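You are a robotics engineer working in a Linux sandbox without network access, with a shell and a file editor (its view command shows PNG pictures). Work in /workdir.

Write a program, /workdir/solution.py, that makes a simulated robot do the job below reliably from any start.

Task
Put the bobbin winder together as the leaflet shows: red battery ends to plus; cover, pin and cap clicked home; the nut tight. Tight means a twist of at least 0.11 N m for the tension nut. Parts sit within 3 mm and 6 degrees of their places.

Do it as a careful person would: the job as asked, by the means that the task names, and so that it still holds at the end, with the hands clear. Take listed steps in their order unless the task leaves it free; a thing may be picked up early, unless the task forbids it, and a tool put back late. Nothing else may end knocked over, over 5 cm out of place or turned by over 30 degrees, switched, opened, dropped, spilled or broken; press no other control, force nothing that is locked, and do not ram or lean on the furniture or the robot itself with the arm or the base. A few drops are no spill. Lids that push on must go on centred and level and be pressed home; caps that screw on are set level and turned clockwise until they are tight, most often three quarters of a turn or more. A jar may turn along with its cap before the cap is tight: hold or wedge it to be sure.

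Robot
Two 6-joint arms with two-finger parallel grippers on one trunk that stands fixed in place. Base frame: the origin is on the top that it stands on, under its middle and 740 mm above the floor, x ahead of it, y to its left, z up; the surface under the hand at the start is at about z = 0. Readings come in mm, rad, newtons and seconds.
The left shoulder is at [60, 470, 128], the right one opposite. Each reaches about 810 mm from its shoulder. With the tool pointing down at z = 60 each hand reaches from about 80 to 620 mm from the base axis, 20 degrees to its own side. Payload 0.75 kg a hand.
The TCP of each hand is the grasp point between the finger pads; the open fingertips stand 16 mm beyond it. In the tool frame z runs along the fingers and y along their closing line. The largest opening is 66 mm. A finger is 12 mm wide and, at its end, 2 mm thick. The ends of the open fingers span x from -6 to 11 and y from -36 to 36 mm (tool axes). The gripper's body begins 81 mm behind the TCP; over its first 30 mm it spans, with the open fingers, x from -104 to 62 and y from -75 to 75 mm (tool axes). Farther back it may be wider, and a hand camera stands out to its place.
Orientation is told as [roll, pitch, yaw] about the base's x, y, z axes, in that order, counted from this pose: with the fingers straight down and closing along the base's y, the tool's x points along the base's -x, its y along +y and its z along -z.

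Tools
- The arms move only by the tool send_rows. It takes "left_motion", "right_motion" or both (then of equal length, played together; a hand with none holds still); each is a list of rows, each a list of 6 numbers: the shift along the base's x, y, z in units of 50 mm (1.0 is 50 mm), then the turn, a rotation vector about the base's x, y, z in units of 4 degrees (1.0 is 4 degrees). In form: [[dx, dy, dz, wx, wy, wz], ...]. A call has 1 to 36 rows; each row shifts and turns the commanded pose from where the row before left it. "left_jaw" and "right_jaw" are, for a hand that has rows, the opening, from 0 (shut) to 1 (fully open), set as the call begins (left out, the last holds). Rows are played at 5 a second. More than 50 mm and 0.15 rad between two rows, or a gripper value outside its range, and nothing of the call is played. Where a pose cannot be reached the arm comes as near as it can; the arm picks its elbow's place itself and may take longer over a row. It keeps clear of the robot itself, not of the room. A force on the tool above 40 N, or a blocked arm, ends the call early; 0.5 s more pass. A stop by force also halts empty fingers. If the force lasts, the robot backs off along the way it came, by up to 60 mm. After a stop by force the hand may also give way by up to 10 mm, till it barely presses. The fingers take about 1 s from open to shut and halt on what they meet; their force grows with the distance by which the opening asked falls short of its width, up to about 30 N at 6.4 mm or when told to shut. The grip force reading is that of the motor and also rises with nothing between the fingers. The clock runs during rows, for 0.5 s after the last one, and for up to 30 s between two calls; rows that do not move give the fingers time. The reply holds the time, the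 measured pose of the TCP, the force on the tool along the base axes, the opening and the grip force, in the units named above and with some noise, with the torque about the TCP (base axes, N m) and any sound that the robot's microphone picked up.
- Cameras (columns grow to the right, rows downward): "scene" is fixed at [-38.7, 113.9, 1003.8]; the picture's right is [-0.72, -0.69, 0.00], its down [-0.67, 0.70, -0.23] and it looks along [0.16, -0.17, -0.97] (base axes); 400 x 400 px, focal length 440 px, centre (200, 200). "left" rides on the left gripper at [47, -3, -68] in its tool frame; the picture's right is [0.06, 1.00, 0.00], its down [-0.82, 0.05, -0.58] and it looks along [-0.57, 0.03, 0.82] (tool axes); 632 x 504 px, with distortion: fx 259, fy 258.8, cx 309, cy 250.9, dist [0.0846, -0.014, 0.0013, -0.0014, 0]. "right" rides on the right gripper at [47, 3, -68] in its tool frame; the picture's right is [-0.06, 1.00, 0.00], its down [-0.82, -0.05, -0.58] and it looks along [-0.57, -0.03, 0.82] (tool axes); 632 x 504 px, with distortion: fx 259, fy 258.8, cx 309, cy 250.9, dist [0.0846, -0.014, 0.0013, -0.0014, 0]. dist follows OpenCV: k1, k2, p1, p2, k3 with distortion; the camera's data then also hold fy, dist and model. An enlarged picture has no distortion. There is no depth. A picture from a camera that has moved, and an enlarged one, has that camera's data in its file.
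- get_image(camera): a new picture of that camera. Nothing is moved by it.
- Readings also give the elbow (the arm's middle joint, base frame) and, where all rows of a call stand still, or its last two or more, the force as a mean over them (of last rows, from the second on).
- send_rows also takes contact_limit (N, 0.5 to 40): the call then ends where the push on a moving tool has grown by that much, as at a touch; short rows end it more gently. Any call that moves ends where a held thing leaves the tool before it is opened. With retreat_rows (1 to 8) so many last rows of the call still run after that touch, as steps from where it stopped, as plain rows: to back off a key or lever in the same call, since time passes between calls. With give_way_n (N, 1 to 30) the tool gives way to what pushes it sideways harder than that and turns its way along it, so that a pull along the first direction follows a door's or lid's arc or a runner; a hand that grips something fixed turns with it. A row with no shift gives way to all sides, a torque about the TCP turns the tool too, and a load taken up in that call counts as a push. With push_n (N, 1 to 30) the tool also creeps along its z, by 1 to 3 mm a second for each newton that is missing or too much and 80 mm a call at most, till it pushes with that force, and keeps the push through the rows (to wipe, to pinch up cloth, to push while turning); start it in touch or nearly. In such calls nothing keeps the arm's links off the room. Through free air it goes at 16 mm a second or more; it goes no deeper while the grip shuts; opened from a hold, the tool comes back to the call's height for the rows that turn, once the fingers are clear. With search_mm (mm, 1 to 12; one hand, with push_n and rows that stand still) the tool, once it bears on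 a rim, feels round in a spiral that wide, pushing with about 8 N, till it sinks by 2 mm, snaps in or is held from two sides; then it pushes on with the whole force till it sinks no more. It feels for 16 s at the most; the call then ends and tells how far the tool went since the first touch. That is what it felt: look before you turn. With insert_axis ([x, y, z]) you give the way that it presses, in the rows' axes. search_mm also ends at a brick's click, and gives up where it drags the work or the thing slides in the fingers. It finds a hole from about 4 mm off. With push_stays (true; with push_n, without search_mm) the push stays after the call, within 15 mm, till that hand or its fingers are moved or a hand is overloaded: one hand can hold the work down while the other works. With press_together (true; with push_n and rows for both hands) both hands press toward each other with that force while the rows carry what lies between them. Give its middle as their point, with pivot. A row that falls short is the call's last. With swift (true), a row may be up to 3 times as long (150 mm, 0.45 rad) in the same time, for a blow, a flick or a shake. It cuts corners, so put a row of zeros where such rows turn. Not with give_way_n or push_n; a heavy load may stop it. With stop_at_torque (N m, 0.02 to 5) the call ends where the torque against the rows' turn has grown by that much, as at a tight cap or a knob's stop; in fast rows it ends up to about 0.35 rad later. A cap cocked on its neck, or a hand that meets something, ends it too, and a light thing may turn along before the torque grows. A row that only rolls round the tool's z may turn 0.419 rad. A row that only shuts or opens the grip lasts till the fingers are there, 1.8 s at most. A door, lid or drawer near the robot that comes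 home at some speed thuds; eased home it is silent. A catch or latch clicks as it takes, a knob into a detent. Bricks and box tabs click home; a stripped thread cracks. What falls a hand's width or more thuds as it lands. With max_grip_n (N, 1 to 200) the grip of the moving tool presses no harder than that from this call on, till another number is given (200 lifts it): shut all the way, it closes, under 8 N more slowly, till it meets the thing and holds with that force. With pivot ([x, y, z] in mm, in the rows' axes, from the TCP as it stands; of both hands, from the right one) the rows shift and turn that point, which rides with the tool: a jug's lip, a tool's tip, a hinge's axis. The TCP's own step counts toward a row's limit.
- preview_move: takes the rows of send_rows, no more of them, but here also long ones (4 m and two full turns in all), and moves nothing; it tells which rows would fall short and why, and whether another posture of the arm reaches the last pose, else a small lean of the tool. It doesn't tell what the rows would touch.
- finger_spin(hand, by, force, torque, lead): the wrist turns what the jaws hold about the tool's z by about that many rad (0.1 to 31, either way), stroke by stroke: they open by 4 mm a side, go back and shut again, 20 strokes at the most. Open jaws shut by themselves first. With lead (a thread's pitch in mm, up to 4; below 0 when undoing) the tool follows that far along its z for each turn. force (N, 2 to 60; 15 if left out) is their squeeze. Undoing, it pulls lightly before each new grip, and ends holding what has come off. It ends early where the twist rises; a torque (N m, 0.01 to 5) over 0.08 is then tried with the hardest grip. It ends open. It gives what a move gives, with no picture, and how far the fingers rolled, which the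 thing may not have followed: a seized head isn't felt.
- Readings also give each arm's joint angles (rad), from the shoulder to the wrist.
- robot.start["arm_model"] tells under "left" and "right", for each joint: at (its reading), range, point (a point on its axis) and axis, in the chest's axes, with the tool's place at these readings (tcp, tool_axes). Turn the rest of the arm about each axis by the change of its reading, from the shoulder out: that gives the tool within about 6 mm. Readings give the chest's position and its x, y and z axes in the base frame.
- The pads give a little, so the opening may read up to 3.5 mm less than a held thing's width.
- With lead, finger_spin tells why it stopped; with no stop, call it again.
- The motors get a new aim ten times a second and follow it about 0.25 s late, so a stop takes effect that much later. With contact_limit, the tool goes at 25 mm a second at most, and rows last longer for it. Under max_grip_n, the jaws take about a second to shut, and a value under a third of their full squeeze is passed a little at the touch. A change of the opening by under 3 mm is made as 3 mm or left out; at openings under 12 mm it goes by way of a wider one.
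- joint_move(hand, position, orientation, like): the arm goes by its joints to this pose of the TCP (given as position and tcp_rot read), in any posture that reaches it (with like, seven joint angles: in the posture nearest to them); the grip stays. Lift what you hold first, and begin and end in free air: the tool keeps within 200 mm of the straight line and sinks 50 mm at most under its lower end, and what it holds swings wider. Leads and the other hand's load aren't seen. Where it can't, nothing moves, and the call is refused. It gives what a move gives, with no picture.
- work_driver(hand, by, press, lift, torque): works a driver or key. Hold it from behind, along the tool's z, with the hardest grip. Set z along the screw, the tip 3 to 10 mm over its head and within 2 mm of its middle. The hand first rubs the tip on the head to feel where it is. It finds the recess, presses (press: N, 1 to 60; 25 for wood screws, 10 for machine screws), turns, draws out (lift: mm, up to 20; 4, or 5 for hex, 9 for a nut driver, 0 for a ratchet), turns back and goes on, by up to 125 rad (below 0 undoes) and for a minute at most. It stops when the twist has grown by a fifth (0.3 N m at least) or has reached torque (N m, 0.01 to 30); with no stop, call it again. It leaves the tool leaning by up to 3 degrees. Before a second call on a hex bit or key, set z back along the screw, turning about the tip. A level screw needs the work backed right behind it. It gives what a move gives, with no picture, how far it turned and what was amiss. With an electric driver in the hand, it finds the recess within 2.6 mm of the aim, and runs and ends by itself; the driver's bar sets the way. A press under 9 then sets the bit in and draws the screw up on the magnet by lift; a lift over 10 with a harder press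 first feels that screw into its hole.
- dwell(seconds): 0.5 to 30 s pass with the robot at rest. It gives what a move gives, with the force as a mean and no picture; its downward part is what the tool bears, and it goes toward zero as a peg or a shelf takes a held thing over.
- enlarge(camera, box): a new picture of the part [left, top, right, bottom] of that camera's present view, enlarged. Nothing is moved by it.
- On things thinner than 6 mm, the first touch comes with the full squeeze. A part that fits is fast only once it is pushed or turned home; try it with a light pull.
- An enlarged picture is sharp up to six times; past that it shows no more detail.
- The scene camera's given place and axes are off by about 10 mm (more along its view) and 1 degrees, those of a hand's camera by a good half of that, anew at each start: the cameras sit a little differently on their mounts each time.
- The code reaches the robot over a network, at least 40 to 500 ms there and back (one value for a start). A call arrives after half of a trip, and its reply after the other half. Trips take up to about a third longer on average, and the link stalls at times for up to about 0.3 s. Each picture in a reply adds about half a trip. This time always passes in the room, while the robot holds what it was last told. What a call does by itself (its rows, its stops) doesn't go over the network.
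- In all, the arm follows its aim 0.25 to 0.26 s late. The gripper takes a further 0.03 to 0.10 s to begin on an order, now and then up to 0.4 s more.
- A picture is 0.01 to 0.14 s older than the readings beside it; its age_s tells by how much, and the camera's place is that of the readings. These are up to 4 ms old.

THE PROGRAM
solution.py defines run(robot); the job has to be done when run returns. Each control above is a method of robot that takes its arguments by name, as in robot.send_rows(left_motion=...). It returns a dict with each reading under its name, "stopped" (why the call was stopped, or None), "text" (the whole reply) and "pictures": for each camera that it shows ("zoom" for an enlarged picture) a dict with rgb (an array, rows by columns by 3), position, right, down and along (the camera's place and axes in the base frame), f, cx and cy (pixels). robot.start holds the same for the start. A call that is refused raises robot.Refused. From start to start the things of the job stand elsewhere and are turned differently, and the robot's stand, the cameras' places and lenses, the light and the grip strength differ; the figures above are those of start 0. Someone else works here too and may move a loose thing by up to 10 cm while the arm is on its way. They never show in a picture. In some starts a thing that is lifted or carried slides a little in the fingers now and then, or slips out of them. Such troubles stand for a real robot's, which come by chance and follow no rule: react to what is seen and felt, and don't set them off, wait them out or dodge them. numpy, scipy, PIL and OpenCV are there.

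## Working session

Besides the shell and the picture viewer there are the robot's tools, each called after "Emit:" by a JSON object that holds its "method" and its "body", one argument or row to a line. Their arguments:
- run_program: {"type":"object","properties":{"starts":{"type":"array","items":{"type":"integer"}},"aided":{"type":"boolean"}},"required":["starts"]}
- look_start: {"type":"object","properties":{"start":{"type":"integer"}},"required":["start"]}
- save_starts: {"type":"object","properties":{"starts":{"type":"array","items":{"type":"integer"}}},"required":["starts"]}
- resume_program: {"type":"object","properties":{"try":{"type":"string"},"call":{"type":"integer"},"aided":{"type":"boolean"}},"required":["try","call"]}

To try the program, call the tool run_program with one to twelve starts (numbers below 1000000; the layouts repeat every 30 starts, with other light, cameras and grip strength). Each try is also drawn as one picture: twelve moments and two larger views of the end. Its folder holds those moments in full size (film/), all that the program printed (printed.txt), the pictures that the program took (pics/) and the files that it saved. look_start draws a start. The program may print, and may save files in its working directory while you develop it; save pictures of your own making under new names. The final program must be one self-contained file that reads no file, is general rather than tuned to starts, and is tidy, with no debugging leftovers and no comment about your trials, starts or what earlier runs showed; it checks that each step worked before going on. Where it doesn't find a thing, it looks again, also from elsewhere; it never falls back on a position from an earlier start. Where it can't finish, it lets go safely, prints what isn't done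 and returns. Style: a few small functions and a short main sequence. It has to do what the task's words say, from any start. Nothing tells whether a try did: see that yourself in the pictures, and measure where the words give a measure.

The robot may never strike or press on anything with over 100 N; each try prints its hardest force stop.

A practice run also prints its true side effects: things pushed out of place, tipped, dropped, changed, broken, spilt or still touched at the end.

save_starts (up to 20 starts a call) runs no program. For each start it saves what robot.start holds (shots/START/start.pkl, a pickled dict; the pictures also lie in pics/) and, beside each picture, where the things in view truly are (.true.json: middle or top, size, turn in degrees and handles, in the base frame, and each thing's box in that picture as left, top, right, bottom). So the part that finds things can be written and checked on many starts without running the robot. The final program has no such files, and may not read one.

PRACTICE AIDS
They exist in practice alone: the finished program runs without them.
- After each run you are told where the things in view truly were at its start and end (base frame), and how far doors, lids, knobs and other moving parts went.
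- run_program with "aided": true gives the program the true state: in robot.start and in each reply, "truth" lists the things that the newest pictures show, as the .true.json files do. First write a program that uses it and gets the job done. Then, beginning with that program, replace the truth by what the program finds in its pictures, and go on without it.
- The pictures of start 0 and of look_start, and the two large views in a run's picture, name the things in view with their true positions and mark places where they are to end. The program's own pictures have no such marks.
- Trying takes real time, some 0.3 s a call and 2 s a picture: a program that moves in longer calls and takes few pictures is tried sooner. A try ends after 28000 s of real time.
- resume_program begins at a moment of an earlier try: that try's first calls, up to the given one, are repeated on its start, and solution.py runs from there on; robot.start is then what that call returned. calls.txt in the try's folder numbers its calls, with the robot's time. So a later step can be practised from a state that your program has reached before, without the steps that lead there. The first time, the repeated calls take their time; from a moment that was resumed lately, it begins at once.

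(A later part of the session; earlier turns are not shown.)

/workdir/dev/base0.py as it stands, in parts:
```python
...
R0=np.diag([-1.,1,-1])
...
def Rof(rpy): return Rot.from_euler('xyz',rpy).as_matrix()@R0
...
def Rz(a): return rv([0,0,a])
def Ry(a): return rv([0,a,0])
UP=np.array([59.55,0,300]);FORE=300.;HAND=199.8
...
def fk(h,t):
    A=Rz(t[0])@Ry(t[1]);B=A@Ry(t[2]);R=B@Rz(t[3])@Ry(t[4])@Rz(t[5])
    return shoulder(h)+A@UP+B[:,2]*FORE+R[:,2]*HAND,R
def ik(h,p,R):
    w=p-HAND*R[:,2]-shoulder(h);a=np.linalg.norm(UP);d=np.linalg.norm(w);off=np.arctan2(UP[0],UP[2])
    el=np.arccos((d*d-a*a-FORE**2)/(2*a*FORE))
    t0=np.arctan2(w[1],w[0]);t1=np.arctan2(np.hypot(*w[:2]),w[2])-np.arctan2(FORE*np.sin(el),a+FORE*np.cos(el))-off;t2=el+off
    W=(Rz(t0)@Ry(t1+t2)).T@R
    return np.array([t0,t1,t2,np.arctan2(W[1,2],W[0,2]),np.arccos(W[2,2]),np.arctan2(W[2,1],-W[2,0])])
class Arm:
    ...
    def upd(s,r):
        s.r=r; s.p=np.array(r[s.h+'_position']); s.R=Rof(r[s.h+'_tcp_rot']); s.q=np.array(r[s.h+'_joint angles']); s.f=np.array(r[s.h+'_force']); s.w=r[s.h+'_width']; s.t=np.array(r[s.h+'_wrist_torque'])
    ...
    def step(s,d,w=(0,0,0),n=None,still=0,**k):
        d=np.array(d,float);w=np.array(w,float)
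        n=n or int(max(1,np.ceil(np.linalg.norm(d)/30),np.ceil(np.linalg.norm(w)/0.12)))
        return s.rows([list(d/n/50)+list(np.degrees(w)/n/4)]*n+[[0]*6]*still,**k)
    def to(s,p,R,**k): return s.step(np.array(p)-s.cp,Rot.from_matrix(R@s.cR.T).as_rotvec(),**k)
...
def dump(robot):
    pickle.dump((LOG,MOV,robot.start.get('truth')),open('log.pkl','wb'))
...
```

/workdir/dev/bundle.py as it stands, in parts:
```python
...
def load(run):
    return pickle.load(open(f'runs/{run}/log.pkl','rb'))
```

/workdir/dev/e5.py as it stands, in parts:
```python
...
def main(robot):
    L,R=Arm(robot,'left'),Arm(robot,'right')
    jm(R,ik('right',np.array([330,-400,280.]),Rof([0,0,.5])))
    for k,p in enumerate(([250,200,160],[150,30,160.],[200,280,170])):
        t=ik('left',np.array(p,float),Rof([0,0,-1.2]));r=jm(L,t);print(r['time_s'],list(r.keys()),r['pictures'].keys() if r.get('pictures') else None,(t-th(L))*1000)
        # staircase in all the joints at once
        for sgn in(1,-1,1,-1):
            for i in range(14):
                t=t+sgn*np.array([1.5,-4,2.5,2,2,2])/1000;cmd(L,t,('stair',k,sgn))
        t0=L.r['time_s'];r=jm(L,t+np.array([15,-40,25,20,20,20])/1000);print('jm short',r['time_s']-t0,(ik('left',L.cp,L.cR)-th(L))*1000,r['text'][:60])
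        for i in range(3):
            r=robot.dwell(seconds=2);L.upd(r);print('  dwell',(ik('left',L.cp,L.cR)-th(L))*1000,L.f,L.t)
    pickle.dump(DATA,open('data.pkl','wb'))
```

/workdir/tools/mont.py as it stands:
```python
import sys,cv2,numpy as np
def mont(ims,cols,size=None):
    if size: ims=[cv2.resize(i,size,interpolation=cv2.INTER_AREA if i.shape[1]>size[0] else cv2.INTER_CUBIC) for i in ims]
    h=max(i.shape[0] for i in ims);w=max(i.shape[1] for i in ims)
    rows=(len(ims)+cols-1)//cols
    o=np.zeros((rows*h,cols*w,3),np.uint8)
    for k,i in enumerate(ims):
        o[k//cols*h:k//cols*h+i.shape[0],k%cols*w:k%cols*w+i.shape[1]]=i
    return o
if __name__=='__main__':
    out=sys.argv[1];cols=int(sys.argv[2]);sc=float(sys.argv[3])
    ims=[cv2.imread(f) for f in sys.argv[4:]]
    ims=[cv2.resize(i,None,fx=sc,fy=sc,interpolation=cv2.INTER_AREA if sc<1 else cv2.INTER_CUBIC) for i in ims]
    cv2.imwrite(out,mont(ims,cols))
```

Emit:
{"method": "run_program", "body": {
  "starts": [0,1]
}}

```text
start 0: the program crashed; ended at 92 s after 63 calls; force stops 0; side effects: none; picture: runs/010_start0/film.png
truly, at the start (base frame, mm): bobbin winder body middle [186.0, 194.0, 42.0], turned 137.0 degrees; battery middle [159.0, -50.0, 15.0], turned 116.0 degrees; battery middle [104.0, -50.0, 15.0], turned 116.0 degrees; spool rest middle [284.0, -105.0, 19.0], turned -90.0 degrees; piecing thread spool middle [358.0, -262.0, 28.0], turned 8.0 degrees; tension disc middle [219.0, -40.0, 18.0], turned -90.0 degrees; tension disc middle [219.0, -90.0, 18.0], turned -90.0 degrees; large bobbin middle [219.0, -240.0, 20.0], turned -90.0 degrees; battery cover middle [129.0, -190.0, 18.0], turned -90.0 degrees; spool pin middle [284.0, -240.0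, 57.0], turned -90.0 degrees; spool cap middle [112.0, -300.0, 13.0], turned -151.0 degrees; tension nut middle [219.0, -190.0, 16.0], turned -90.0 degrees; bobbin winder leaflet middle [451.0, 4.0, 133.0], turned -92.0 degrees; grey parts tray middle [194.0, -140.0, 13.0], turned -90.0 degrees
truly, at the end (base frame, mm): bobbin winder body middle [186.0, 194.0, 42.0], turned 137.0 degrees; battery middle [159.0, -50.0, 15.0], turned 116.0 degrees; battery middle [104.0, -50.0, 15.0], turned 116.0 degrees; spool rest middle [284.0, -105.0, 19.0], turned -90.0 degrees; piecing thread spool middle [358.0, -262.0, 28.0], turned 8.0 degrees; tension disc middle [219.0, -40.0, 18.0], turned -90.0 degrees; tension disc middle [219.0, -90.0, 18.0], turned -90.0 degrees; tension spring middle [169.0, -177.0, 15.0], turned 57.0 degrees; large bobbin middle [219.0, -240.0, 20.0], turned -90.0 degrees; battery cover middle [129.0, -190.0, 18.0], turned -90.0 degrees; spool pin middle [284.0, -240.0, 57.0], turned -90.0 degrees; spool cap middle [112.0, -300.0, 13.0], turned -151.0 degrees; tension nut middle [219.0, -190.0, 16.0], turned -90.0 degrees; bobbin winder leaflet middle [451.0, 4.0, 133.0], turned -92.0 degrees; grey parts tray middle [194.0, -140.0, 13.0], turned -90.0 degrees
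4.1 ['stopped', 'text', 'time_s', 'left_position', 'left_tcp_rot', 'left_force', 'left_wrist_torque', 'left_width', 'left_grip_force', 'left_joint angles', 'left_elbow', 'right_position', 'right_tcp_rot', 'right_force', 'right_wrist_torque', 'right_width', 'right_grip_force', 'right_joint angles', 'right_elbow', 'chest position', 'chest axes', 'pictures'] None [ -2.28 -33.59   5.49   0.56  -8.04   5.74]
jm short 1.2000000000000028 [  0.46 -31.67   2.49   6.19   3.62   0.66] time_s: 82.2
left_position: [250.4, 212.2, 156.3]
left_tcp_r
  dwell [ -0.52 -30.03   0.26   5.62   2.3   -0.2 ] [ 2.4 -3.7 -0.5] [-0.11 -0.08  0.03]
  dwell [ -1.05 -29.19  -0.71   5.41   1.44   1.31] [ 2.3 -2.4  0.1] [-0.12 -0.04  0.03]
  dwell [ -1.35 -28.23  -1.79   5.4    1.56   1.02] [ 1.3 -3.1 -0.7] [-0.08  0.02  0.03]
Traceback (most recent call last):
  File "solution.py", line 51, in run
    try: main(robot)
         ~~~~^^^^^^^
  File "solution.py", line 65, in main
    t=ik('left',np.array(p,float),Rof([0,0,-1.2]));r=jm(L,t);print(r['time_s'],list(r.keys()),r['pictures'].keys() if r.get('pictures') else None,(t-th(L))*1000)
                                                     ~~^^^^^
  File "solution.py", line 55, in jm
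    p,R=fk(A.h,t);r=A.robot.joint_move(hand=A.h,position=list(p),orientation=list(Rot.from_matrix(R@R0).as_euler('xyz')));A.upd(r);A.cp,A.cR=p,R
                    ~~~~~~~~~~~~~~~~~~^^^^^^^^^^^^^^^^^^^^^^^^^^^^^^^^^^^^^^^^^^^^^^^^^^^^^^^^^^^^^^^^^^^^^^^^^^^^^^^^^^^
Refused: it found no way there; nothing moved

start 1: the program crashed; ended at 72 s after 63 calls; force stops 0; side effects: none; picture: runs/010_start1/film.png
truly, at the start (base frame, mm): bobbin winder body middle [270.0, 117.0, 42.0], turned -158.0 degrees; battery middle [209.0, -150.0, 15.0], turned 148.0 degrees; battery middle [154.0, -150.0, 15.0], turned 148.0 degrees; spool rest middle [334.0, -205.0, 19.0], turned -90.0 degrees; piecing thread spool middle [8.0, -218.0, 28.0], turned -25.0 degrees; tension disc middle [269.0, -140.0, 18.0], turned -90.0 degrees; tension disc middle [269.0, -190.0, 18.0], turned -90.0 degrees; large bobbin middle [269.0, -340.0, 20.0], turned -90.0 degrees; battery cover middle [180.0, -257.0, 18.0], turned 72.0 degrees; spool pin middle [334.0, -340.0, 57.0], turned -90.0 degrees; spool cap middle [146.0, -50.0, 8.0], turned 91.0 degrees; tension nut middle [269.0, -290.0, 16.0], turned -90.0 degrees; grey parts tray middle [244.0, -240.0, 13.0], turned -90.0 degrees; bobbin winder leaflet middle [528.0, -61.0, 133.0], turned -92.0 degrees
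truly, at the end (base frame, mm): bobbin winder body middle [270.0, 117.0, 42.0], turned -158.0 degrees; battery middle [209.0, -150.0, 15.0], turned 148.0 degrees; battery middle [154.0, -150.0, 15.0], turned 148.0 degrees; spool rest middle [334.0, -205.0, 19.0], turned -90.0 degrees; piecing thread spool middle [8.0, -218.0, 28.0], turned -25.0 degrees; tension disc middle [269.0, -140.0, 18.0], turned -90.0 degrees; tension disc middle [269.0, -190.0, 18.0], turned -90.0 degrees; tension spring middle [249.0, -234.0, 15.0], turned 111.0 degrees; large bobbin middle [269.0, -340.0, 20.0], turned -90.0 degrees; battery cover middle [180.0, -257.0, 18.0], turned 72.0 degrees; spool pin middle [334.0, -340.0, 57.0], turned -90.0 degrees; spool cap middle [146.0, -50.0, 8.0], turned 91.0 degrees; tension nut middle [269.0, -290.0, 16.0], turned -90.0 degrees; grey parts tray middle [244.0, -240.0, 13.0], turned -90.0 degrees; bobbin winder leaflet middle [528.0, -61.0, 133.0], turned -92.0 degrees
3.1 ['stopped', 'text', 'time_s', 'left_position', 'left_tcp_rot', 'left_force', 'left_wrist_torque', 'left_width', 'left_grip_force', 'left_joint angles', 'left_elbow', 'right_position', 'right_tcp_rot', 'right_force', 'right_wrist_torque', 'right_width', 'right_grip_force', 'right_joint angles', 'right_elbow', 'chest position', 'chest axes', 'pictures'] None [ -3.56 -19.8    5.26   1.49  -9.45   7.16]
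jm short 0.8999999999999986 [  3.   -35.21   4.63   3.04   0.64   5.89] time_s: 63.6
left_position: [250.3, 212.0, 155.8]
left_tcp_r
  dwell [  1.85 -31.02   1.29   3.    -0.19   4.72] [ 2.6 -4.2 -0.7] [-0.09 -0.02  0.04]
  dwell [  1.69 -31.05   1.26   2.47  -2.07   4.67] [ 2.  -2.9  0.9] [-0.07 -0.03  0.02]
  dwell [  1.54 -28.94  -0.07   2.47  -2.85   4.51] [ 2.3 -3.   0.4] [-0.07 -0.04  0.  ]
Traceback (most recent call last):
  File "solution.py", line 51, in run
    try: main(robot)
         ~~~~^^^^^^^
  File "solution.py", line 65, in main
    t=ik('left',np.array(p,float),Rof([0,0,-1.2]));r=jm(L,t);print(r['time_s'],list(r.keys()),r['pictures'].keys() if r.get('pictures') else None,(t-th(L))*1000)
                                                     ~~^^^^^
  File "solution.py", line 55, in jm
    p,R=fk(A.h,t);r=A.robot.joint_move(hand=A.h,position=list(p),orientation=list(Rot.from_matrix(R@R0).as_euler('xyz')));A.upd(r);A.cp,A.cR=p,R
                    ~~~~~~~~~~~~~~~~~~^^^^^^^^^^^^^^^^^^^^^^^^^^^^^^^^^^^^^^^^^^^^^^^^^^^^^^^^^^^^^^^^^^^^^^^^^^^^^^^^^^^
Refused: it found no way there; nothing moved
```

```bash
cd /workdir; sed -i 's/\[150,30,160.\]/[230,-20,160.]/; s/,list(r.keys()),r\[.pictures.\].keys() if r.get(.pictures.) else None//' dev/e5.py; cat dev/base0.py dev/e5.py > solution.py
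```

```text
(no output)
```

Emit:
{"method": "run_program", "body": {
  "starts": [0]
}}

```text
start 0: the program ran to its end; ended at 270 s after 184 calls; force stops 0; side effects: none; picture: runs/011_start0/film.png
truly, at the start (base frame, mm): bobbin winder body middle [186.0, 194.0, 42.0], turned 137.0 degrees; battery middle [159.0, -50.0, 15.0], turned 116.0 degrees; battery middle [104.0, -50.0, 15.0], turned 116.0 degrees; spool rest middle [284.0, -105.0, 19.0], turned -90.0 degrees; piecing thread spool middle [358.0, -262.0, 28.0], turned 8.0 degrees; tension disc middle [219.0, -40.0, 18.0], turned -90.0 degrees; tension disc middle [219.0, -90.0, 18.0], turned -90.0 degrees; large bobbin middle [219.0, -240.0, 20.0], turned -90.0 degrees; battery cover middle [129.0, -190.0, 18.0], turned -90.0 degrees; spool pin middle [284.0, -240.0, 57.0], turned -90.0 degrees; spool cap middle [112.0, -300.0, 13.0], turned -151.0 degrees; tension nut middle [219.0, -190.0, 16.0], turned -90.0 degrees; bobbin winder leaflet middle [451.0, 4.0, 133.0], turned -92.0 degrees; grey parts tray middle [194.0, -140.0, 13.0], turned -90.0 degrees
truly, at the end (base frame, mm): bobbin winder body middle [186.0, 194.0, 42.0], turned 137.0 degrees; battery middle [159.0, -50.0, 15.0], turned 116.0 degrees; battery middle [104.0, -50.0, 15.0], turned 116.0 degrees; spool rest middle [284.0, -105.0, 19.0], turned -90.0 degrees; piecing thread spool middle [358.0, -262.0, 28.0], turned 8.0 degrees; tension disc middle [219.0, -40.0, 18.0], turned -90.0 degrees; tension disc middle [219.0, -90.0, 18.0], turned -90.0 degrees; tension spring middle [169.0, -177.0, 15.0], turned 57.0 degrees; large bobbin middle [219.0, -240.0, 20.0], turned -90.0 degrees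; battery cover middle [129.0, -190.0, 18.0], turned -90.0 degrees; spool pin middle [284.0, -240.0, 57.0], turned -90.0 degrees; spool cap middle [112.0, -300.0, 13.0], turned -151.0 degrees; tension nut middle [219.0, -190.0, 16.0], turned -90.0 degrees; bobbin winder leaflet middle [451.0, 4.0, 133.0], turned -92.0 degrees; grey parts tray middle [194.0, -140.0, 13.0], turned -90.0 degrees
4.1 [ -2.7  -34.83   6.25   0.62  -7.56   7.3 ]
jm short 1.2999999999999972 [  0.52 -28.93  -0.22   3.75   6.29   1.28] time_s: 82.3
left_position: [250.6, 212.7, 156.4]
left_tcp_r
  dwell [  1.48 -27.62  -1.81  -0.49   2.49   4.14] [ 2.4 -3.8 -1.2] [-0.12 -0.03  0.  ]
  dwell [  1.01 -26.32  -2.93  -0.5    2.31   3.67] [ 1.7 -3.4 -1.4] [-0.1  -0.05  0.  ]
  dwell [  1.28 -24.62  -5.18  -0.49   2.85   3.95] [ 1.9 -2.3  0.6] [-0.07 -0.02 -0.01]
93.4 [ -2.6   -2.16 -19.01  -4.6    9.01  -3.85]
jm short 1.200000000000017 [  3.95 -41.16  -3.68   1.87   9.43   4.62] time_s: 171.4
left_position: [236.3, -9.9, 151.0]
left_tcp_r
  dwell [  2.11 -39.16  -5.53   1.88   7.3    3.74] [ 2.4 -7.1  0.7] [-0.16  0.   -0.03]
  dwell [  1.67 -37.56  -6.95   1.86   7.13   3.3 ] [ 1.5 -6.9  0. ] [-0.13  0.01  0.03]
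  dwell [  0.86 -36.34  -7.08   1.82   6.04   2.47] [ 1.8 -5.4 -0.9] [-0.09  0.    0.  ]
182.8 [  3.89 -23.73   2.43  -3.32  -2.66   5.6 ]
jm short 1.1999999999999886 [ -0.72 -24.07   2.24   5.65   3.88  -2.08] time_s: 260.9
left_position: [199.3, 291.7, 167.1]
left_tcp_
  dwell [ -1.01 -21.58  -0.45   1.17   3.3   -1.58] [ 2.9 -2.8  0.4] [-0.15 -0.05  0.02]
  dwell [ -0.53 -21.32  -1.37   0.61   2.03  -1.02] [ 1.7 -1.7 -0.5] [-0.08 -0.01  0.  ]
  dwell [ -0.89 -19.71  -2.29   0.6    1.35  -1.39] [ 1.9 -2.5 -1.1] [-0.11 -0.02 -0.03]
```

```bash
cd /workdir; cat > /tmp/p.py <<'EOF'
import pickle,numpy as np
import cv2
D=pickle.load(open('runs/011_start0/data.pkl','rb'))
C=np.array([d['c'] for d in D]);T=np.array([d['t'] for d in D])
W,H=500,330;im=np.full((2*H,3*W,3),255,np.uint8)
for j in range(6):
    ox,oy=j%3*W,j//3*H
    e=(C-T)[:,j]*1000
    sc=3 if j==1 else 9
    for v in range(-50,51,5 if j!=1 else 10):
        y=int(oy+H/2-v*sc)
        if oy<y<oy+H: cv2.line(im,(ox,y),(ox+W-10,y),(220,220,220) if v else (0,0,0));cv2.putText(im,str(v),(ox,y),0,.4,(0,0,0))
    for i in range(len(e)-1):
        col=(0,0,255) if D[i+1]['tag'][2]>0 else (255,0,0)
        cv2.line(im,(int(ox+i*2.8+20),int(oy+H/2-e[i]*sc)),(int(ox+(i+1)*2.8+20),int(oy+H/2-e[i+1]*sc)),col,1,cv2.LINE_AA)
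cv2.imwrite('view/a.png',im)
np.set_printoptions(precision=1,suppress=True,linewidth=200)
print(np.c_[np.diff(T,axis=0)[14:42]*1000,(C-T)[15:43]*1000])
print([round(d['time'],1) for d in D[:10]])
EOF
python /tmp/p.py
```

```text
[[  0.4  -1.6   1.6  -4.5  -1.    1.3  -1.9 -22.8  -3.7   0.7  -4.8   0.2]
 [ -0.2   0.2  -0.5  -0.    0.4  -0.2  -3.2 -19.   -5.7  -1.3  -7.2  -1.6]
 [ -1.9  -1.    0.    1.4  -1.5  -1.2  -2.8 -14.   -8.2  -4.7  -7.7  -2.4]
 [  0.8   0.4  -5.7  -4.3   1.3   1.8  -5.1 -10.3  -5.   -2.4 -11.   -6.2]
 [ -1.6  -0.1  -0.7  -2.9  -5.6  -0.1  -5.   -6.2  -6.8  -1.5  -7.4  -8.1]
 [ -5.1   1.   -1.2  -0.6  -1.7  -4.   -1.4  -3.2  -8.1  -2.9  -7.6  -6.2]
 [ -1.1   1.7  -3.4  -4.   -0.4  -8.2  -1.8  -0.9  -7.3  -0.9  -9.3   0.1]
 [  0.4   3.5  -0.4   0.   -3.1   0.4  -3.7  -0.4  -9.4  -2.9  -8.2  -2.3]
 [ -5.3   5.4  -3.9  -2.1  -0.8  -6.9   0.1  -1.8  -7.9  -2.8  -9.4   2.6]
 [ -2.5   2.5  -1.5  -0.5  -3.   -0.4   1.1  -0.3  -8.9  -4.3  -8.4   0.9]
 [ -2.    4.6  -2.7  -0.   -1.8  -2.    1.6  -0.9  -8.7  -6.3  -8.6   0.9]
 [ -1.2   4.6  -2.1  -3.   -5.8  -1.5   1.2  -1.5  -9.   -5.2  -4.7   0.4]
 [ -1.3   1.9  -1.9  -1.    0.1   1.9   1.    0.6  -9.7  -6.3  -6.9  -3.5]
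 [ -0.2   1.2  -0.7  -0.3  -1.5  -0.2   2.8  -4.7  -6.5  -4.   -3.4  -1.3]
 [  1.9   1.   -1.2  -0.    0.1  -0.1   2.3  -9.7  -2.8  -2.   -1.5   0.8]
 [  3.5  -1.2   2.    0.1  -0.9   3.5   0.4 -12.5  -2.3  -0.1   1.3  -0.7]
 [  1.5  -0.    0.4   0.3   0.6   1.4   0.4 -16.5  -0.2   1.6   2.7  -0.1]
 [  0.7  -0.1   2.9   0.5  -0.9   0.5   1.2 -20.4  -0.6   3.1   5.6   1.4]
 [  1.4  -0.2   1.    1.    3.1  -0.9   1.3 -24.2   0.9   4.1   4.5   4.2]
 [  1.5  -0.3   3.2   0.8   0.    1.3   1.4 -27.9   0.3   5.3   6.4   4.9]
 [  4.7  -3.9   2.4  -1.4   3.9   5.   -1.8 -27.9   0.3   8.7   4.5   1.9]
 [ -0.8  -5.7   4.5  12.    2.3  -1.5   0.5 -26.3  -1.6  -1.3   4.2   5.4]
 [ -0.1  -2.5   1.1   0.    1.4   1.9   2.1 -27.8  -0.2   0.6   4.8   5.6]
 [  1.4  -4.9   3.   -1.1   1.    6.7   2.2 -26.9  -0.7   3.7   5.8   0.9]
 [  2.1  -2.7   3.4   0.6   1.2   2.    1.6 -28.2  -1.6   5.1   6.6   0.9]
 [  5.8  -5.1   3.6  -0.4  -0.5   5.9  -2.7 -27.   -2.7   7.5   9.1  -3. ]
 [ -0.8  -1.2   1.    8.5  11.4  -2.5  -0.4 -29.8  -1.2   1.   -0.3   1.5]
 [ -0.5  -0.5   0.2   0.1   0.3   1.4  -1.4 -25.4  -3.9  -1.   -2.6  -2. ]]
[5.4, 6.8, 8.2, 9.5, 10.9, 12.2, 13.6, 15.0, 16.4, 17.7]
```

View /workdir/view/a.png

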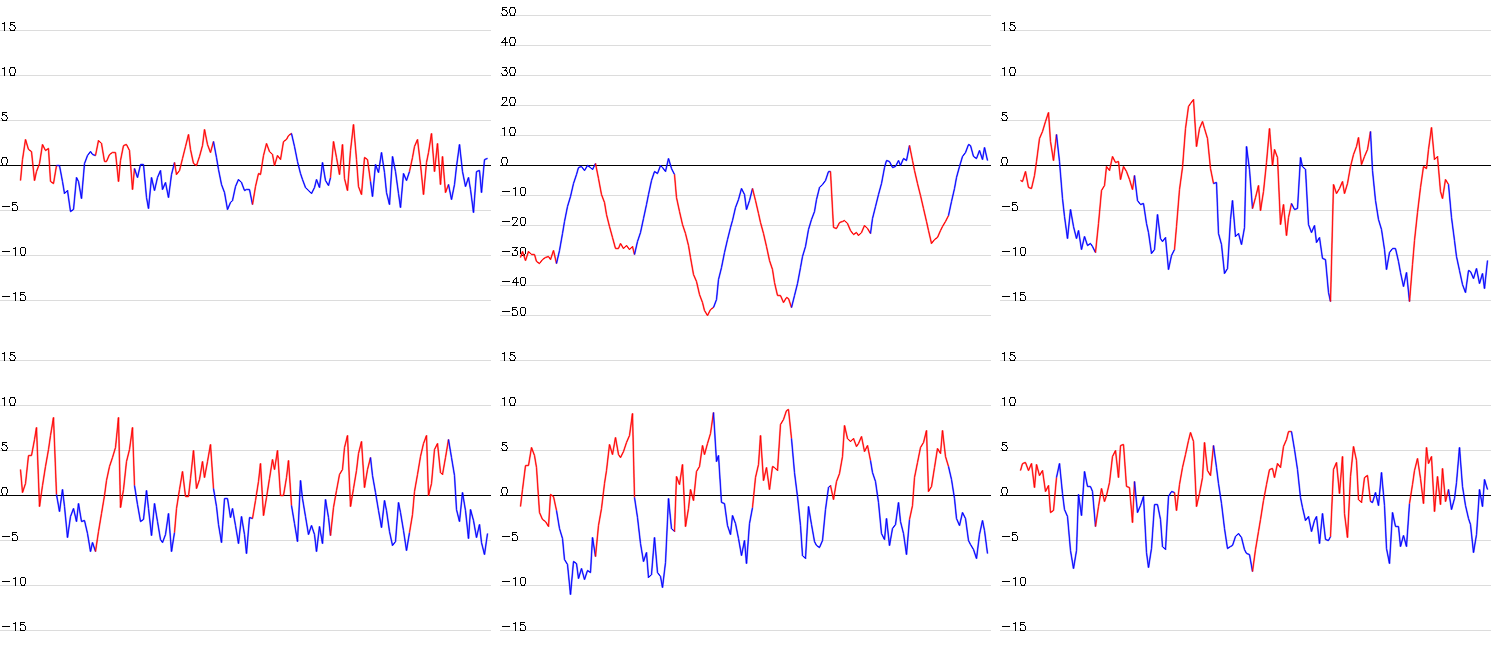

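```bash
cd /workdir; cat > /tmp/p.py <<'EOF'
import pickle,numpy as np,sys
sys.path.insert(0,'dev')
from base0 import *
D=pickle.load(open('runs/011_start0/data.pkl','rb'))
for run in('009_start10','009_start23','009_start17'):
    LOG,MOV,T=pickle.load(open(f'runs/{run}/log.pkl','rb'))
    D+=[dict(h=m['h'],c=ik(m['h'],m['cp'],m['cR']),t=ik(m['h'],m['p'],m['R']),f=m['f'],m=m['t'],run=run) for m in MOV]
def jac(h,t):
    p,R=fk(h,t);J=[]
    for d in np.eye(6)*1e-6:
        q,S=fk(h,t+d);J.append(np.r_[(q-p)/1e-3,Rot.from_matrix(S@R.T).as_rotvec()/1e-6])
    return np.array(J).T
def lev(h,t):
    A=Ry(t[1]);B=A@Ry(t[2]);R=B@Rz(t[3])@Ry(t[4])
    return np.array([(A@UP)[0],B[0,2]*300,R[0,2]*200])/1000
for sel in (None,'009_start10','009_start23','009_start17'):
  for h in('left','right'):
    d=[x for x in D if x.get('run')==sel and x['h']==h and abs(x['c']-x['t']).max()<.08]
    if not d: continue
    tau=np.array([jac(x['h'],x['t']).T@np.r_[x['f'],x['m']] for x in d]);E=np.array([x['c']-x['t'] for x in d]);Lv=np.array([lev(x['h'],x['t']) for x in d])
    print(sel,h,len(d))
    for j in range(6):
        A=np.c_[E[:,j],Lv if j==1 else Lv[:,1:2] if j==2 else np.ones(len(d))]
        if j==1: A=A[:,:3]
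        k=np.linalg.lstsq(A,tau[:,j],rcond=None)[0];print('  ',j,k,'sag',np.round(-k[1:]/k[0]*1000,1),'res',np.std(A@k-tau[:,j]).round(3),np.std(tau[:,j]).round(3))
EOF
python /tmp/p.py
```

```text
None left 168
   0 [-27.38  -0.02] sag [-0.9] res 0.205 0.213
   1 [6.17 0.11 0.74] sag [ -18.4 -120.3] res 0.369 0.378
   2 [-182.41   -3.02] sag [-16.5] res 0.875 1.301
   3 [-19.84  -0.01] sag [-0.5] res 0.108 0.13
   4 [-150.48   -0.24] sag [-1.6] res 0.575 0.948
   5 [-2.06  0.  ] sag [0.] res 0.025 0.026
009_start10 left 21
   0 [-7.31 -0.01] sag [-2.] res 0.144 0.146
   1 [-10.59   1.86  -0.27] sag [176.  -25.9] res 0.481 0.496
   2 [-153.26   -2.82] sag [-18.4] res 0.51 1.318
   3 [1.08 0.01] sag [-6.5] res 0.094 0.094
   4 [35.8   0.02] sag [-0.6] res 0.689 0.71
   5 [-1.24 -0.  ] sag [-2.1] res 0.022 0.023
009_start10 right 20
   0 [-10.03   0.02] sag [2.1] res 0.232 0.234
   1 [12.68 -1.26  1.49] sag [  99.7 -117.9] res 0.482 0.508
   2 [-169.95   -3.8 ] sag [-22.4] res 0.547 1.42
   3 [-22.47   0.01] sag [0.6] res 0.139 0.15
   4 [109.36  -0.05] sag [0.5] res 0.691 0.881
   5 [-1.94  0.  ] sag [1.] res 0.021 0.023
009_start23 left 21
   0 [-0.88 -0.07] sag [-75.8] res 0.188 0.188
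   1 [-10.08  -0.83   0.14] sag [-82.4  13.7] res 0.229 0.276
   2 [-85.55  -2.89] sag [-33.7] res 0.757 1.06
   3 [-4.72 -0.06] sag [-12.4] res 0.108 0.109
   4 [-4.39 -0.16] sag [-37.3] res 0.705 0.705
   5 [-2.18  0.01] sag [3.9] res 0.022 0.027
009_start23 right 20
   0 [-31.48   0.01] sag [0.4] res 0.233 0.246
   1 [ 5.68 -1.78  1.29] sag [ 313.8 -226.8] res 0.495 0.51
   2 [-148.09   -3.06] sag [-20.7] res 0.948 1.454
   3 [-2.18  0.02] sag [7.4] res 0.113 0.113
   4 [47.25 -0.1 ] sag [2.1] res 0.893 0.922
   5 [-2.1  0. ] sag [0.3] res 0.023 0.025
009_start17 left 21
   0 [-15.     0.01] sag [0.6] res 0.253 0.266
   1 [-2.95  1.38  0.09] sag [465.6  28.8] res 0.497 0.506
   2 [-173.23   -3.75] sag [-21.7] res 0.655 1.485
   3 [5.06 0.01] sag [-1.6] res 0.133 0.133
   4 [132.59  -0.47] sag [3.5] res 0.631 0.823
   5 [-0.7  -0.01] sag [-16.9] res 0.019 0.019
009_start17 right 20
   0 [-19.84  -0.1 ] sag [-5.] res 0.23 0.233
   1 [3.25 0.46 0.49] sag [-142.8 -149.8] res 0.452 0.456
   2 [-134.58   -1.11] sag [-8.3] res 1.063 1.502
   3 [ 9.67 -0.04] sag [3.8] res 0.117 0.119
   4 [17.38  0.02] sag [-1.] res 0.851 0.858
   5 [-0.73  0.  ] sag [1.6] res 0.028 0.028
```

```bash
cd /workdir; cat >> /tmp/p.py <<'EOF'
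print()
for k in range(3):
    d=[x for x in D if x.get('run') is None and x['tag'][1]==k]
    E=np.array([x['c']-x['t'] for x in d]);F=np.array([np.r_[x['f'],x['m']] for x in d]);A=np.c_[E,np.ones(len(d))]
    K=np.linalg.lstsq(A,F,rcond=None)[0];print(K.T,np.std(A@K-F,0));J=jac('left',d[0]['t'])
    print('J^T w\n',J.T@K.T);print('Jv^T f\n',J[:3].T@K.T[:3])
    if k==0: print(J)
EOF
python /tmp/p.py | sed -n '/^$/,$p' | head -60
```

```text
[[ -59.48  -99.52   82.36  -23.97  138.5    39.46   -0.64]
 [  34.    103.95 -203.59  -22.42 -245.63  -10.22   -0.18]
 [  20.87   17.51   25.38  -23.73  113.47  -36.35    0.13]
 [   6.62   -0.48  -18.97   -1.27   -8.74   -3.39   -0.1 ]
 [   5.63   -1.26  -12.15    2.95   -5.55    1.79   -0.07]
 [   0.42   -1.13   -0.66    1.46   -0.25    1.85   -0.03]] [0.56 0.82 0.65 0.06 0.04 0.02]
J^T w
 [[  -9.1    -8.11  -17.24   -9.24   -9.74   10.51   -0.23]
 [   0.43  -10.01  -26.15    8.58  -41.51   10.91   -0.17]
 [  20.18   33.83  -89.56    6.12 -120.96   -0.21   -0.09]
 [  -6.46   -3.06  -10.65   -9.73   -6.1     1.31   -0.11]
 [  21.21   27.43  -65.     -0.37  -65.57   -8.2    -0.07]
 [  -0.4     1.11    0.72   -1.35    0.27   -1.73    0.03]]
Jv^T f
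 [[  -9.51   -6.97  -16.58  -10.7    -9.49    8.66   -0.21]
 [  -8.23   -8.89   -3.65    7.91  -31.17   12.65   -0.05]
 [  11.52   34.95  -67.06    5.45 -110.62    1.52    0.03]
 [  -5.61   -4.1    -9.82   -6.31   -5.66    5.11   -0.12]
 [  12.55   28.55  -42.5    -1.05  -55.23   -6.47    0.05]
 [  -0.     -0.     -0.      0.     -0.      0.     -0.  ]]
[[ 0.27  0.01 -0.16  0.16 -0.12  0.  ]
 [ 0.19 -0.02  0.23  0.11  0.16  0.  ]
 [ 0.   -0.33 -0.28 -0.    0.01 -0.  ]
 [-0.    0.82  0.82  0.56  0.82 -0.02]
 [ 0.    0.58  0.58 -0.79  0.58  0.03]
 [ 1.    0.    0.   -0.27 -0.   -1.  ]]
[[ 147.51  -76.21   35.75   43.16  117.55 -173.45   -1.54]
 [-204.99  159.96 -116.43 -378.4  -367.62  226.15    2.71]
 [ 136.06   21.43   76.69  122.06   72.39 -116.2     0.8 ]
 [  -5.02    1.45   -5.88    4.96  -12.49   -5.46    0.01]
 [   2.76   -0.91   -0.6     1.4    -2.46   -2.02   -0.03]
 [   4.06   -0.12    0.72    0.4    -0.86   -1.19   -0.  ]] [0.93 2.39 1.19 0.08 0.04 0.02]
J^T w
 [[  40.89   -9.89   -1.79  -43.4    -6.52  -47.05   -0.29]
 [ -67.96  -14.54  -42.28  -48.43  -40.13   47.31   -0.49]
 [ -89.23   27.5   -51.13 -100.16 -105.86   79.01    0.34]
 [  10.28   -2.46   -2.23  -16.39   -3.88  -17.78   -0.08]
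 [ -51.76   36.33  -29.81  -68.66  -89.45   47.89    0.62]
 [  -4.      0.11   -0.72   -0.38    0.85    1.17    0.  ]]
Jv^T f
 [[  36.83   -9.77   -2.52  -43.8    -5.66  -45.87   -0.29]
 [ -64.14  -15.61  -36.53  -53.58  -27.52   53.13   -0.49]
 [ -85.41   26.42  -45.38 -105.31  -93.26   84.83    0.33]
 [  14.35   -3.79   -0.89  -16.72   -2.04  -17.83   -0.11]
 [ -47.95   35.26  -24.07  -73.8   -76.84   53.72    0.61]
 [   0.      0.      0.      0.      0.      0.      0.  ]]
[[-258.78 -169.59   12.8   -93.48   64.72  139.12   -1.44]
 [ 109.5   226.92   36.77  -87.    -57.54 -103.68    2.03]
 [-148.12  -95.93  -77.89   -8.83   30.2   110.35   -1.84]
 [  -4.79   -4.03  -13.63   -6.97  -12.98    2.57   -0.11]
 [   0.49   -5.88  -14.88   -2.01   -6.34    1.27   -0.14]
 [  -2.85   -0.96    0.22    1.24   -0.28    0.62   -0.  ]] [0.71 0.62 0.64 0.05 0.03 0.02]
J^T w
 [[-36.44  -1.3    7.77 -28.57   3.91  12.42   0.01]
 [ 22.37   5.41  -2.31  -4.19 -18.2  -17.02   0.17]
 [102.98  95.84   8.48  -8.16 -45.31 -72.87   1.01]
 [-30.83   1.96  10.01 -27.59   1.11  10.39   0.05]
 [ 43.93  49.39 -15.76  -9.8  -30.98 -29.79   0.31]
 [  2.92   0.88  -0.38  -1.2    0.29  -0.63   0.  ]]
```

```bash
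cd /workdir; python tools/mont.py view/a.png 6 0.66 $(for i in $(seq 0 29); do ls shots/$i/pics/*scene.png; done); python - <<'EOF'
import json,glob
for s in range(30):
    T={}
    for f in glob.glob(f'/workdir/shots/{s}/pics/*.true.json'):
        d=json.load(open(f));d=d if isinstance(d,list) else d.get('things',d)
        for t in d: T[t['name']]=t
    g=lambda n:[t for k,t in T.items() if n in k]
    o=''
    for n in('body','tray','leaflet','thread','cap','cover','nut','spring'):
        t=g(n)
        if t: t=t[0];c=t['centre'];o+=f" {n[:3]}({c[0]:.0f},{c[1]:.0f}"+(f",{t['yaw']:.0f}" if n in('body','tray','cover') else '')+(f",z{c[2]:.0f}" if n in('cap','cover','nut','thread') else '')+(f",t{t['tilt']:.0f}" if t.get('tilt',0)>1 else '')+')'
    print(s,o)
EOF
```

```text
0  bod(186,194,137) tra(194,-140,-90) lea(451,4) thr(358,-262,z28) cap(112,-300,z13,t16) cov(129,-190,-90,z18) nut(219,-190,z16)
1  bod(270,117,-158) tra(244,-240,-90) lea(528,-61) thr(8,-218,z28) cap(146,-50,z8) cov(180,-257,72,z18) nut(269,-290,z16)
2  bod(256,173,-70) tra(272,-142,-85) lea(557,-1) thr(543,-291,z28) cap(119,-151,z8) cov(213,-221,96,z18) nut(252,-170,z16) spr(311,-193)
3  bod(157,205,-63) tra(194,-140,-90) lea(448,69) thr(390,-204,z28) cap(257,-21,z18,t5) cov(129,-190,-90,z18) nut(175,-191,z16)
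4  bod(224,136,20) tra(194,-190,-90) lea(482,-17) thr(213,-432,z28) cap(271,-250,z16) cov(129,-240,-90,z18) nut(209,-206,z16)
5  bod(305,211,-90) tra(292,-142,-101) lea(580,75) thr(373,-194,z36) cap(423,-7,z14,t18) cov(218,-178,-101,z18) nut(307,-196,z16) spr(257,-172)
6  bod(227,104,-93) tra(285,-201,-88) lea(544,-34) thr(377,-16,z28) cap(464,-326,z8) cov(209,-271,-111,z18) nut(312,-250,z16) spr(276,-239)
7  bod(145,189,-93) tra(194,-140,-90) lea(443,-25) thr(371,-292,z28) cap(300,118,z8) cov(129,-190,-90,z18) nut(219,-190,z16) spr(170,-165)
8  bod(190,206,74) tra(194,-140,-90) lea(482,50) thr(424,-247,z28) cap(270,-13,z18,t6) cov(129,-190,-90,z18) nut(192,-194,z16) spr(175,-119)
9  bod(160,220,-109) tra(194,-140,-90) lea(479,20) thr(344,-103,z28) cap(313,10,z15,t24) cov(129,-190,-90,z18) nut(208,-193,z16,t7)
10  bod(253,167,40) tra(294,-140,-90) lea(581,48) thr(483,-273,z28) cap(445,-200,z13,t16) cov(229,-190,-90,z18) nut(319,-190,z16) spr(339,-152)
11  bod(219,117,80) tra(262,-194,-84) lea(521,-48) thr(335,-209,z36) cap(375,-30,z15,t22) cov(182,-225,-65,z18) nut(247,-208,z16) spr(284,-246)
12  bod(236,201,-172) tra(244,-140,-90) lea(522,37) thr(357,-377,z28) cap(327,-11,z18,t7) cov(179,-190,-90,z18) nut(230,-189,z16) spr(229,-116)
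13  bod(184,179,-179) tra(251,-149,-89) lea(517,70) thr(4,-113,z28) cap(365,85,z8) cov(212,-216,-113,z18) nut(277,-198,z16) spr(289,-130)
14  bod(115,215,83) tra(194,-140,-90) lea(459,-33) thr(-21,-93,z28) cap(320,-184,z19) cov(284,-367,167,z10) nut(153,-171,z16) spr(219,-140)
15  bod(143,203,-94) tra(213,-153,-81) lea(479,20) thr(291,-168,z36) cap(294,105,z8) cov(133,-184,-93,z18) nut(190,-132,z16)
16  bod(208,194,43) tra(204,-144,-86) lea(462,23) thr(421,-286,z28) cap(34,-173,z8) cov(128,-214,-111,z18) nut(232,-192,z16) spr(243,-141)
17  bod(267,165,-125) tra(276,-143,-89) lea(582,24) thr(556,-239,z28) cap(411,-331,z8) cov(212,-194,-89,z18) nut(259,-149,z16)
18  bod(231,109,-93) tra(294,-240,-90) lea(579,-80) thr(384,-275,z36) cap(420,-34,z8) cov(449,-257,85,z10) nut(277,-271,z16)
19  bod(192,147,-84) tra(191,-145,-89) lea(473,56) thr(328,139,z28) cap(333,-191,z15,t23) cov(127,-196,-89,z18) nut(217,-194,z16) spr(158,-105)
20  bod(217,148,74) tra(294,-190,-90) lea(573,-38) thr(397,-225,z36) cap(384,-90,z23) cov(528,-352,52,z10) nut(242,-219,z16) spr(309,-236)
21  bod(179,196,134) tra(197,-145,-93) lea(473,41) thr(284,-185,z36) cap(340,-49,z16,t28) cov(124,-152,80,z18) nut(219,-196,z16) spr(169,-177)
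22  bod(186,193,-89) tra(244,-140,-90) lea(512,72) thr(387,-317,z28) cap(342,-14,z21,t7) cov(86,-218,92,z10) nut(296,-189,z16) spr(270,-124)
23  bod(208,211,-133) tra(284,-145,-90) lea(565,19) thr(405,53,z28) cap(371,-176,z16) cov(218,-195,-90,z18) nut(308,-195,z16) spr(267,-116)
24  bod(165,171,-176) tra(244,-140,-90) lea(530,15) thr(92,-138,z28) cap(334,-40,z23) cov(179,-190,-90,z18) nut(247,-186,z16) spr(243,-142)
25  bod(189,139,-114) tra(194,-190,-90) lea(473,-50) thr(292,-244,z36) cap(368,-334,z8) cov(129,-240,-90,z18) nut(204,-185,z16,t4)
26  bod(236,162,-83) tra(306,-142,-88) lea(574,48) thr(411,49,z28) cap(393,134,z8) cov(30,-150,94,z10) nut(260,-136,z16) spr(324,-200)
27  bod(154,189,-98) tra(194,-140,-90) lea(458,-16) thr(298,-364,z28) cap(293,141,z8) cov(129,-190,-90,z18) nut(219,-190,z16)
28  bod(266,176,-140) tra(282,-141,-92) lea(572,-3) thr(440,-28,z28) cap(383,-333,z8) cov(219,-169,-51,z18) nut(327,-194,z16) spr(307,-142)
29  bod(162,147,75) tra(197,-199,-88) lea(478,-67) thr(306,91,z28) cap(286,-65,z19,t7) cov(134,-252,-88,z18) nut(243,-231,z16) spr(203,-191)
```

View /workdir/view/a.png

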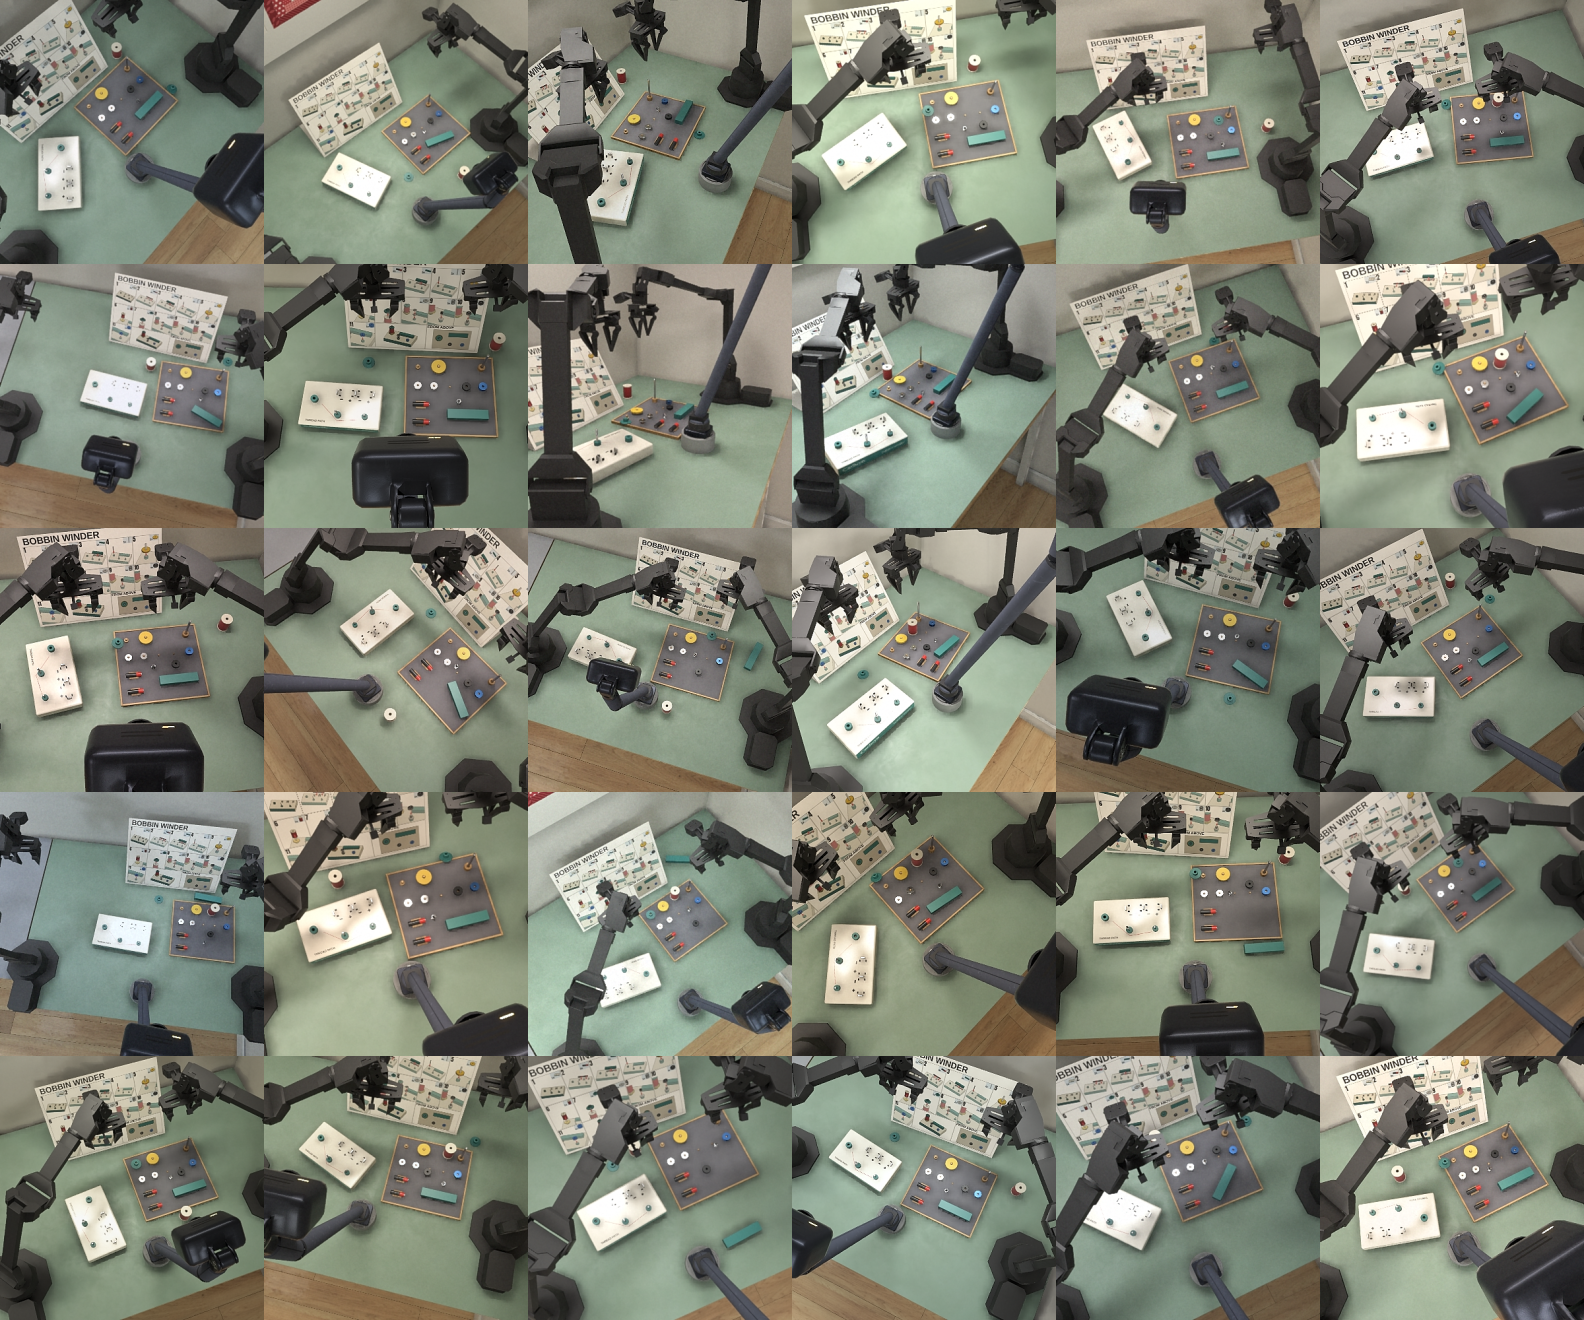

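```bash
cd /workdir; cat > dev/e6.py <<'EOF'
DATA=[]
def jm(A,t):
    p,R=fk(A.h,t);r=A.robot.joint_move(hand=A.h,position=list(p),orientation=list(Rot.from_matrix(R@R0).as_euler('xyz')));A.upd(r);A.cp,A.cR=p,R
    return r
def th(A): return ik(A.h,A.p,A.R)
def cmd(A,t,tag,n=None,still=1,**k):
    t0=th(A);p,R=fk(A.h,t);r=A.to(p,R,n=n,still=still,**k)
    DATA.append(dict(h=A.h,c=t,t0=t0,t=th(A),q=A.q,f=A.f,m=A.t,tag=tag,time=r['time_s']));return r
def jac(h,t):
    p,R=fk(h,t);J=[]
    for d in np.eye(6)*1e-6:
        q,S=fk(h,t+d);J.append(np.r_[(q-p)/1e-3,Rot.from_matrix(S@R.T).as_rotvec()/1e-6])
    return np.array(J).T
def main(robot):
    print([j['range'] for j in robot.start['arm_model']['left']['joints']] if 'joints' in robot.start['arm_model']['left'] else robot.start['arm_model']['left'])
    L,R=Arm(robot,'left'),Arm(robot,'right')
    jm(R,ik('right',np.array([330,-400,250.]),Rof([0,0,.5])))
    jm(L,ik('left',np.array([330,400,250.]),Rof([0,0,-.5])))
    # preview toward the pole
    for yaw in(0,90,180,-60):
        for y in(-140,-120,-100,-80):
            d=np.array([0,y,70])-R.cp;w=Rot.from_matrix(Rof([0,0,np.radians(yaw)])@R.cR.T).as_rotvec()
            r=robot.preview_move(right_motion=[list(np.r_[[0,-230,100]-R.cp]/50)+list(np.degrees(w)/4),[0,(y+230)/50,-30/50,0,0,0]])
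            print(yaw,y,r['text'][:230].replace('\n',' | '))
    print({k:v for k,v in r.items() if k!='text'})
    rng=np.random.default_rng(0)
    for k,(r,z,pt) in enumerate([(220,100,0),(300,60,0),(400,60,0),(480,60,0),(560,60,0),(300,220,0),(480,220,0),(450,100,-.5),(450,100,.4)]):
        a=.25
        t=ik('left',np.array([60+r*np.cos(a),470+r*np.sin(a)*0,z],float),Rof([0,pt,0]))
        for s in(1,-1):
            cmd(L,t+s*np.array([20,-60,30,25,25,25])/1000,('pre',k,s));cmd(L,t,('at',k,s),n=3)
        r=robot.dwell(seconds=30);L.upd(r);DATA.append(dict(h='left',c=t,t=th(L),tag=('dwell',k,0),f=L.f,m=L.t))
    pickle.dump(DATA,open('data.pkl','wb'))
    # touch the table
    cmd(L,ik('left',np.array([380,400,60.]),Rof([0,0,0])),'',jaw=0,still=5)
    for z in list(range(40,-31,-5))+list(range(-20,51,10)):
        cmd(L,ik('left',np.array([380,400,z],float),Rof([0,0,0])),('table',z),still=3);print(z,L.p,L.f,L.t,(DATA[-1]['c']-DATA[-1]['t'])*1000)
    r=L.step([0,0,-40],contact_limit=3);print(r['text']);r=robot.dwell(seconds=2);L.upd(r);print(L.p,L.f)
    r=L.step([0,0,0],push_n=20,still=10);print(r['text']);r=robot.dwell(seconds=2);L.upd(r);print(L.p,L.f)
    p=L.p.copy();L.step([0,0,40]);r=robot.dwell(seconds=30);L.upd(r);print('lift',L.p-p,L.r['left_tcp_rot'])
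    pickle.dump(DATA,open('data.pkl','wb'))
EOF
cat dev/base0.py dev/e6.py > solution.py
```

```text
(no output)
```

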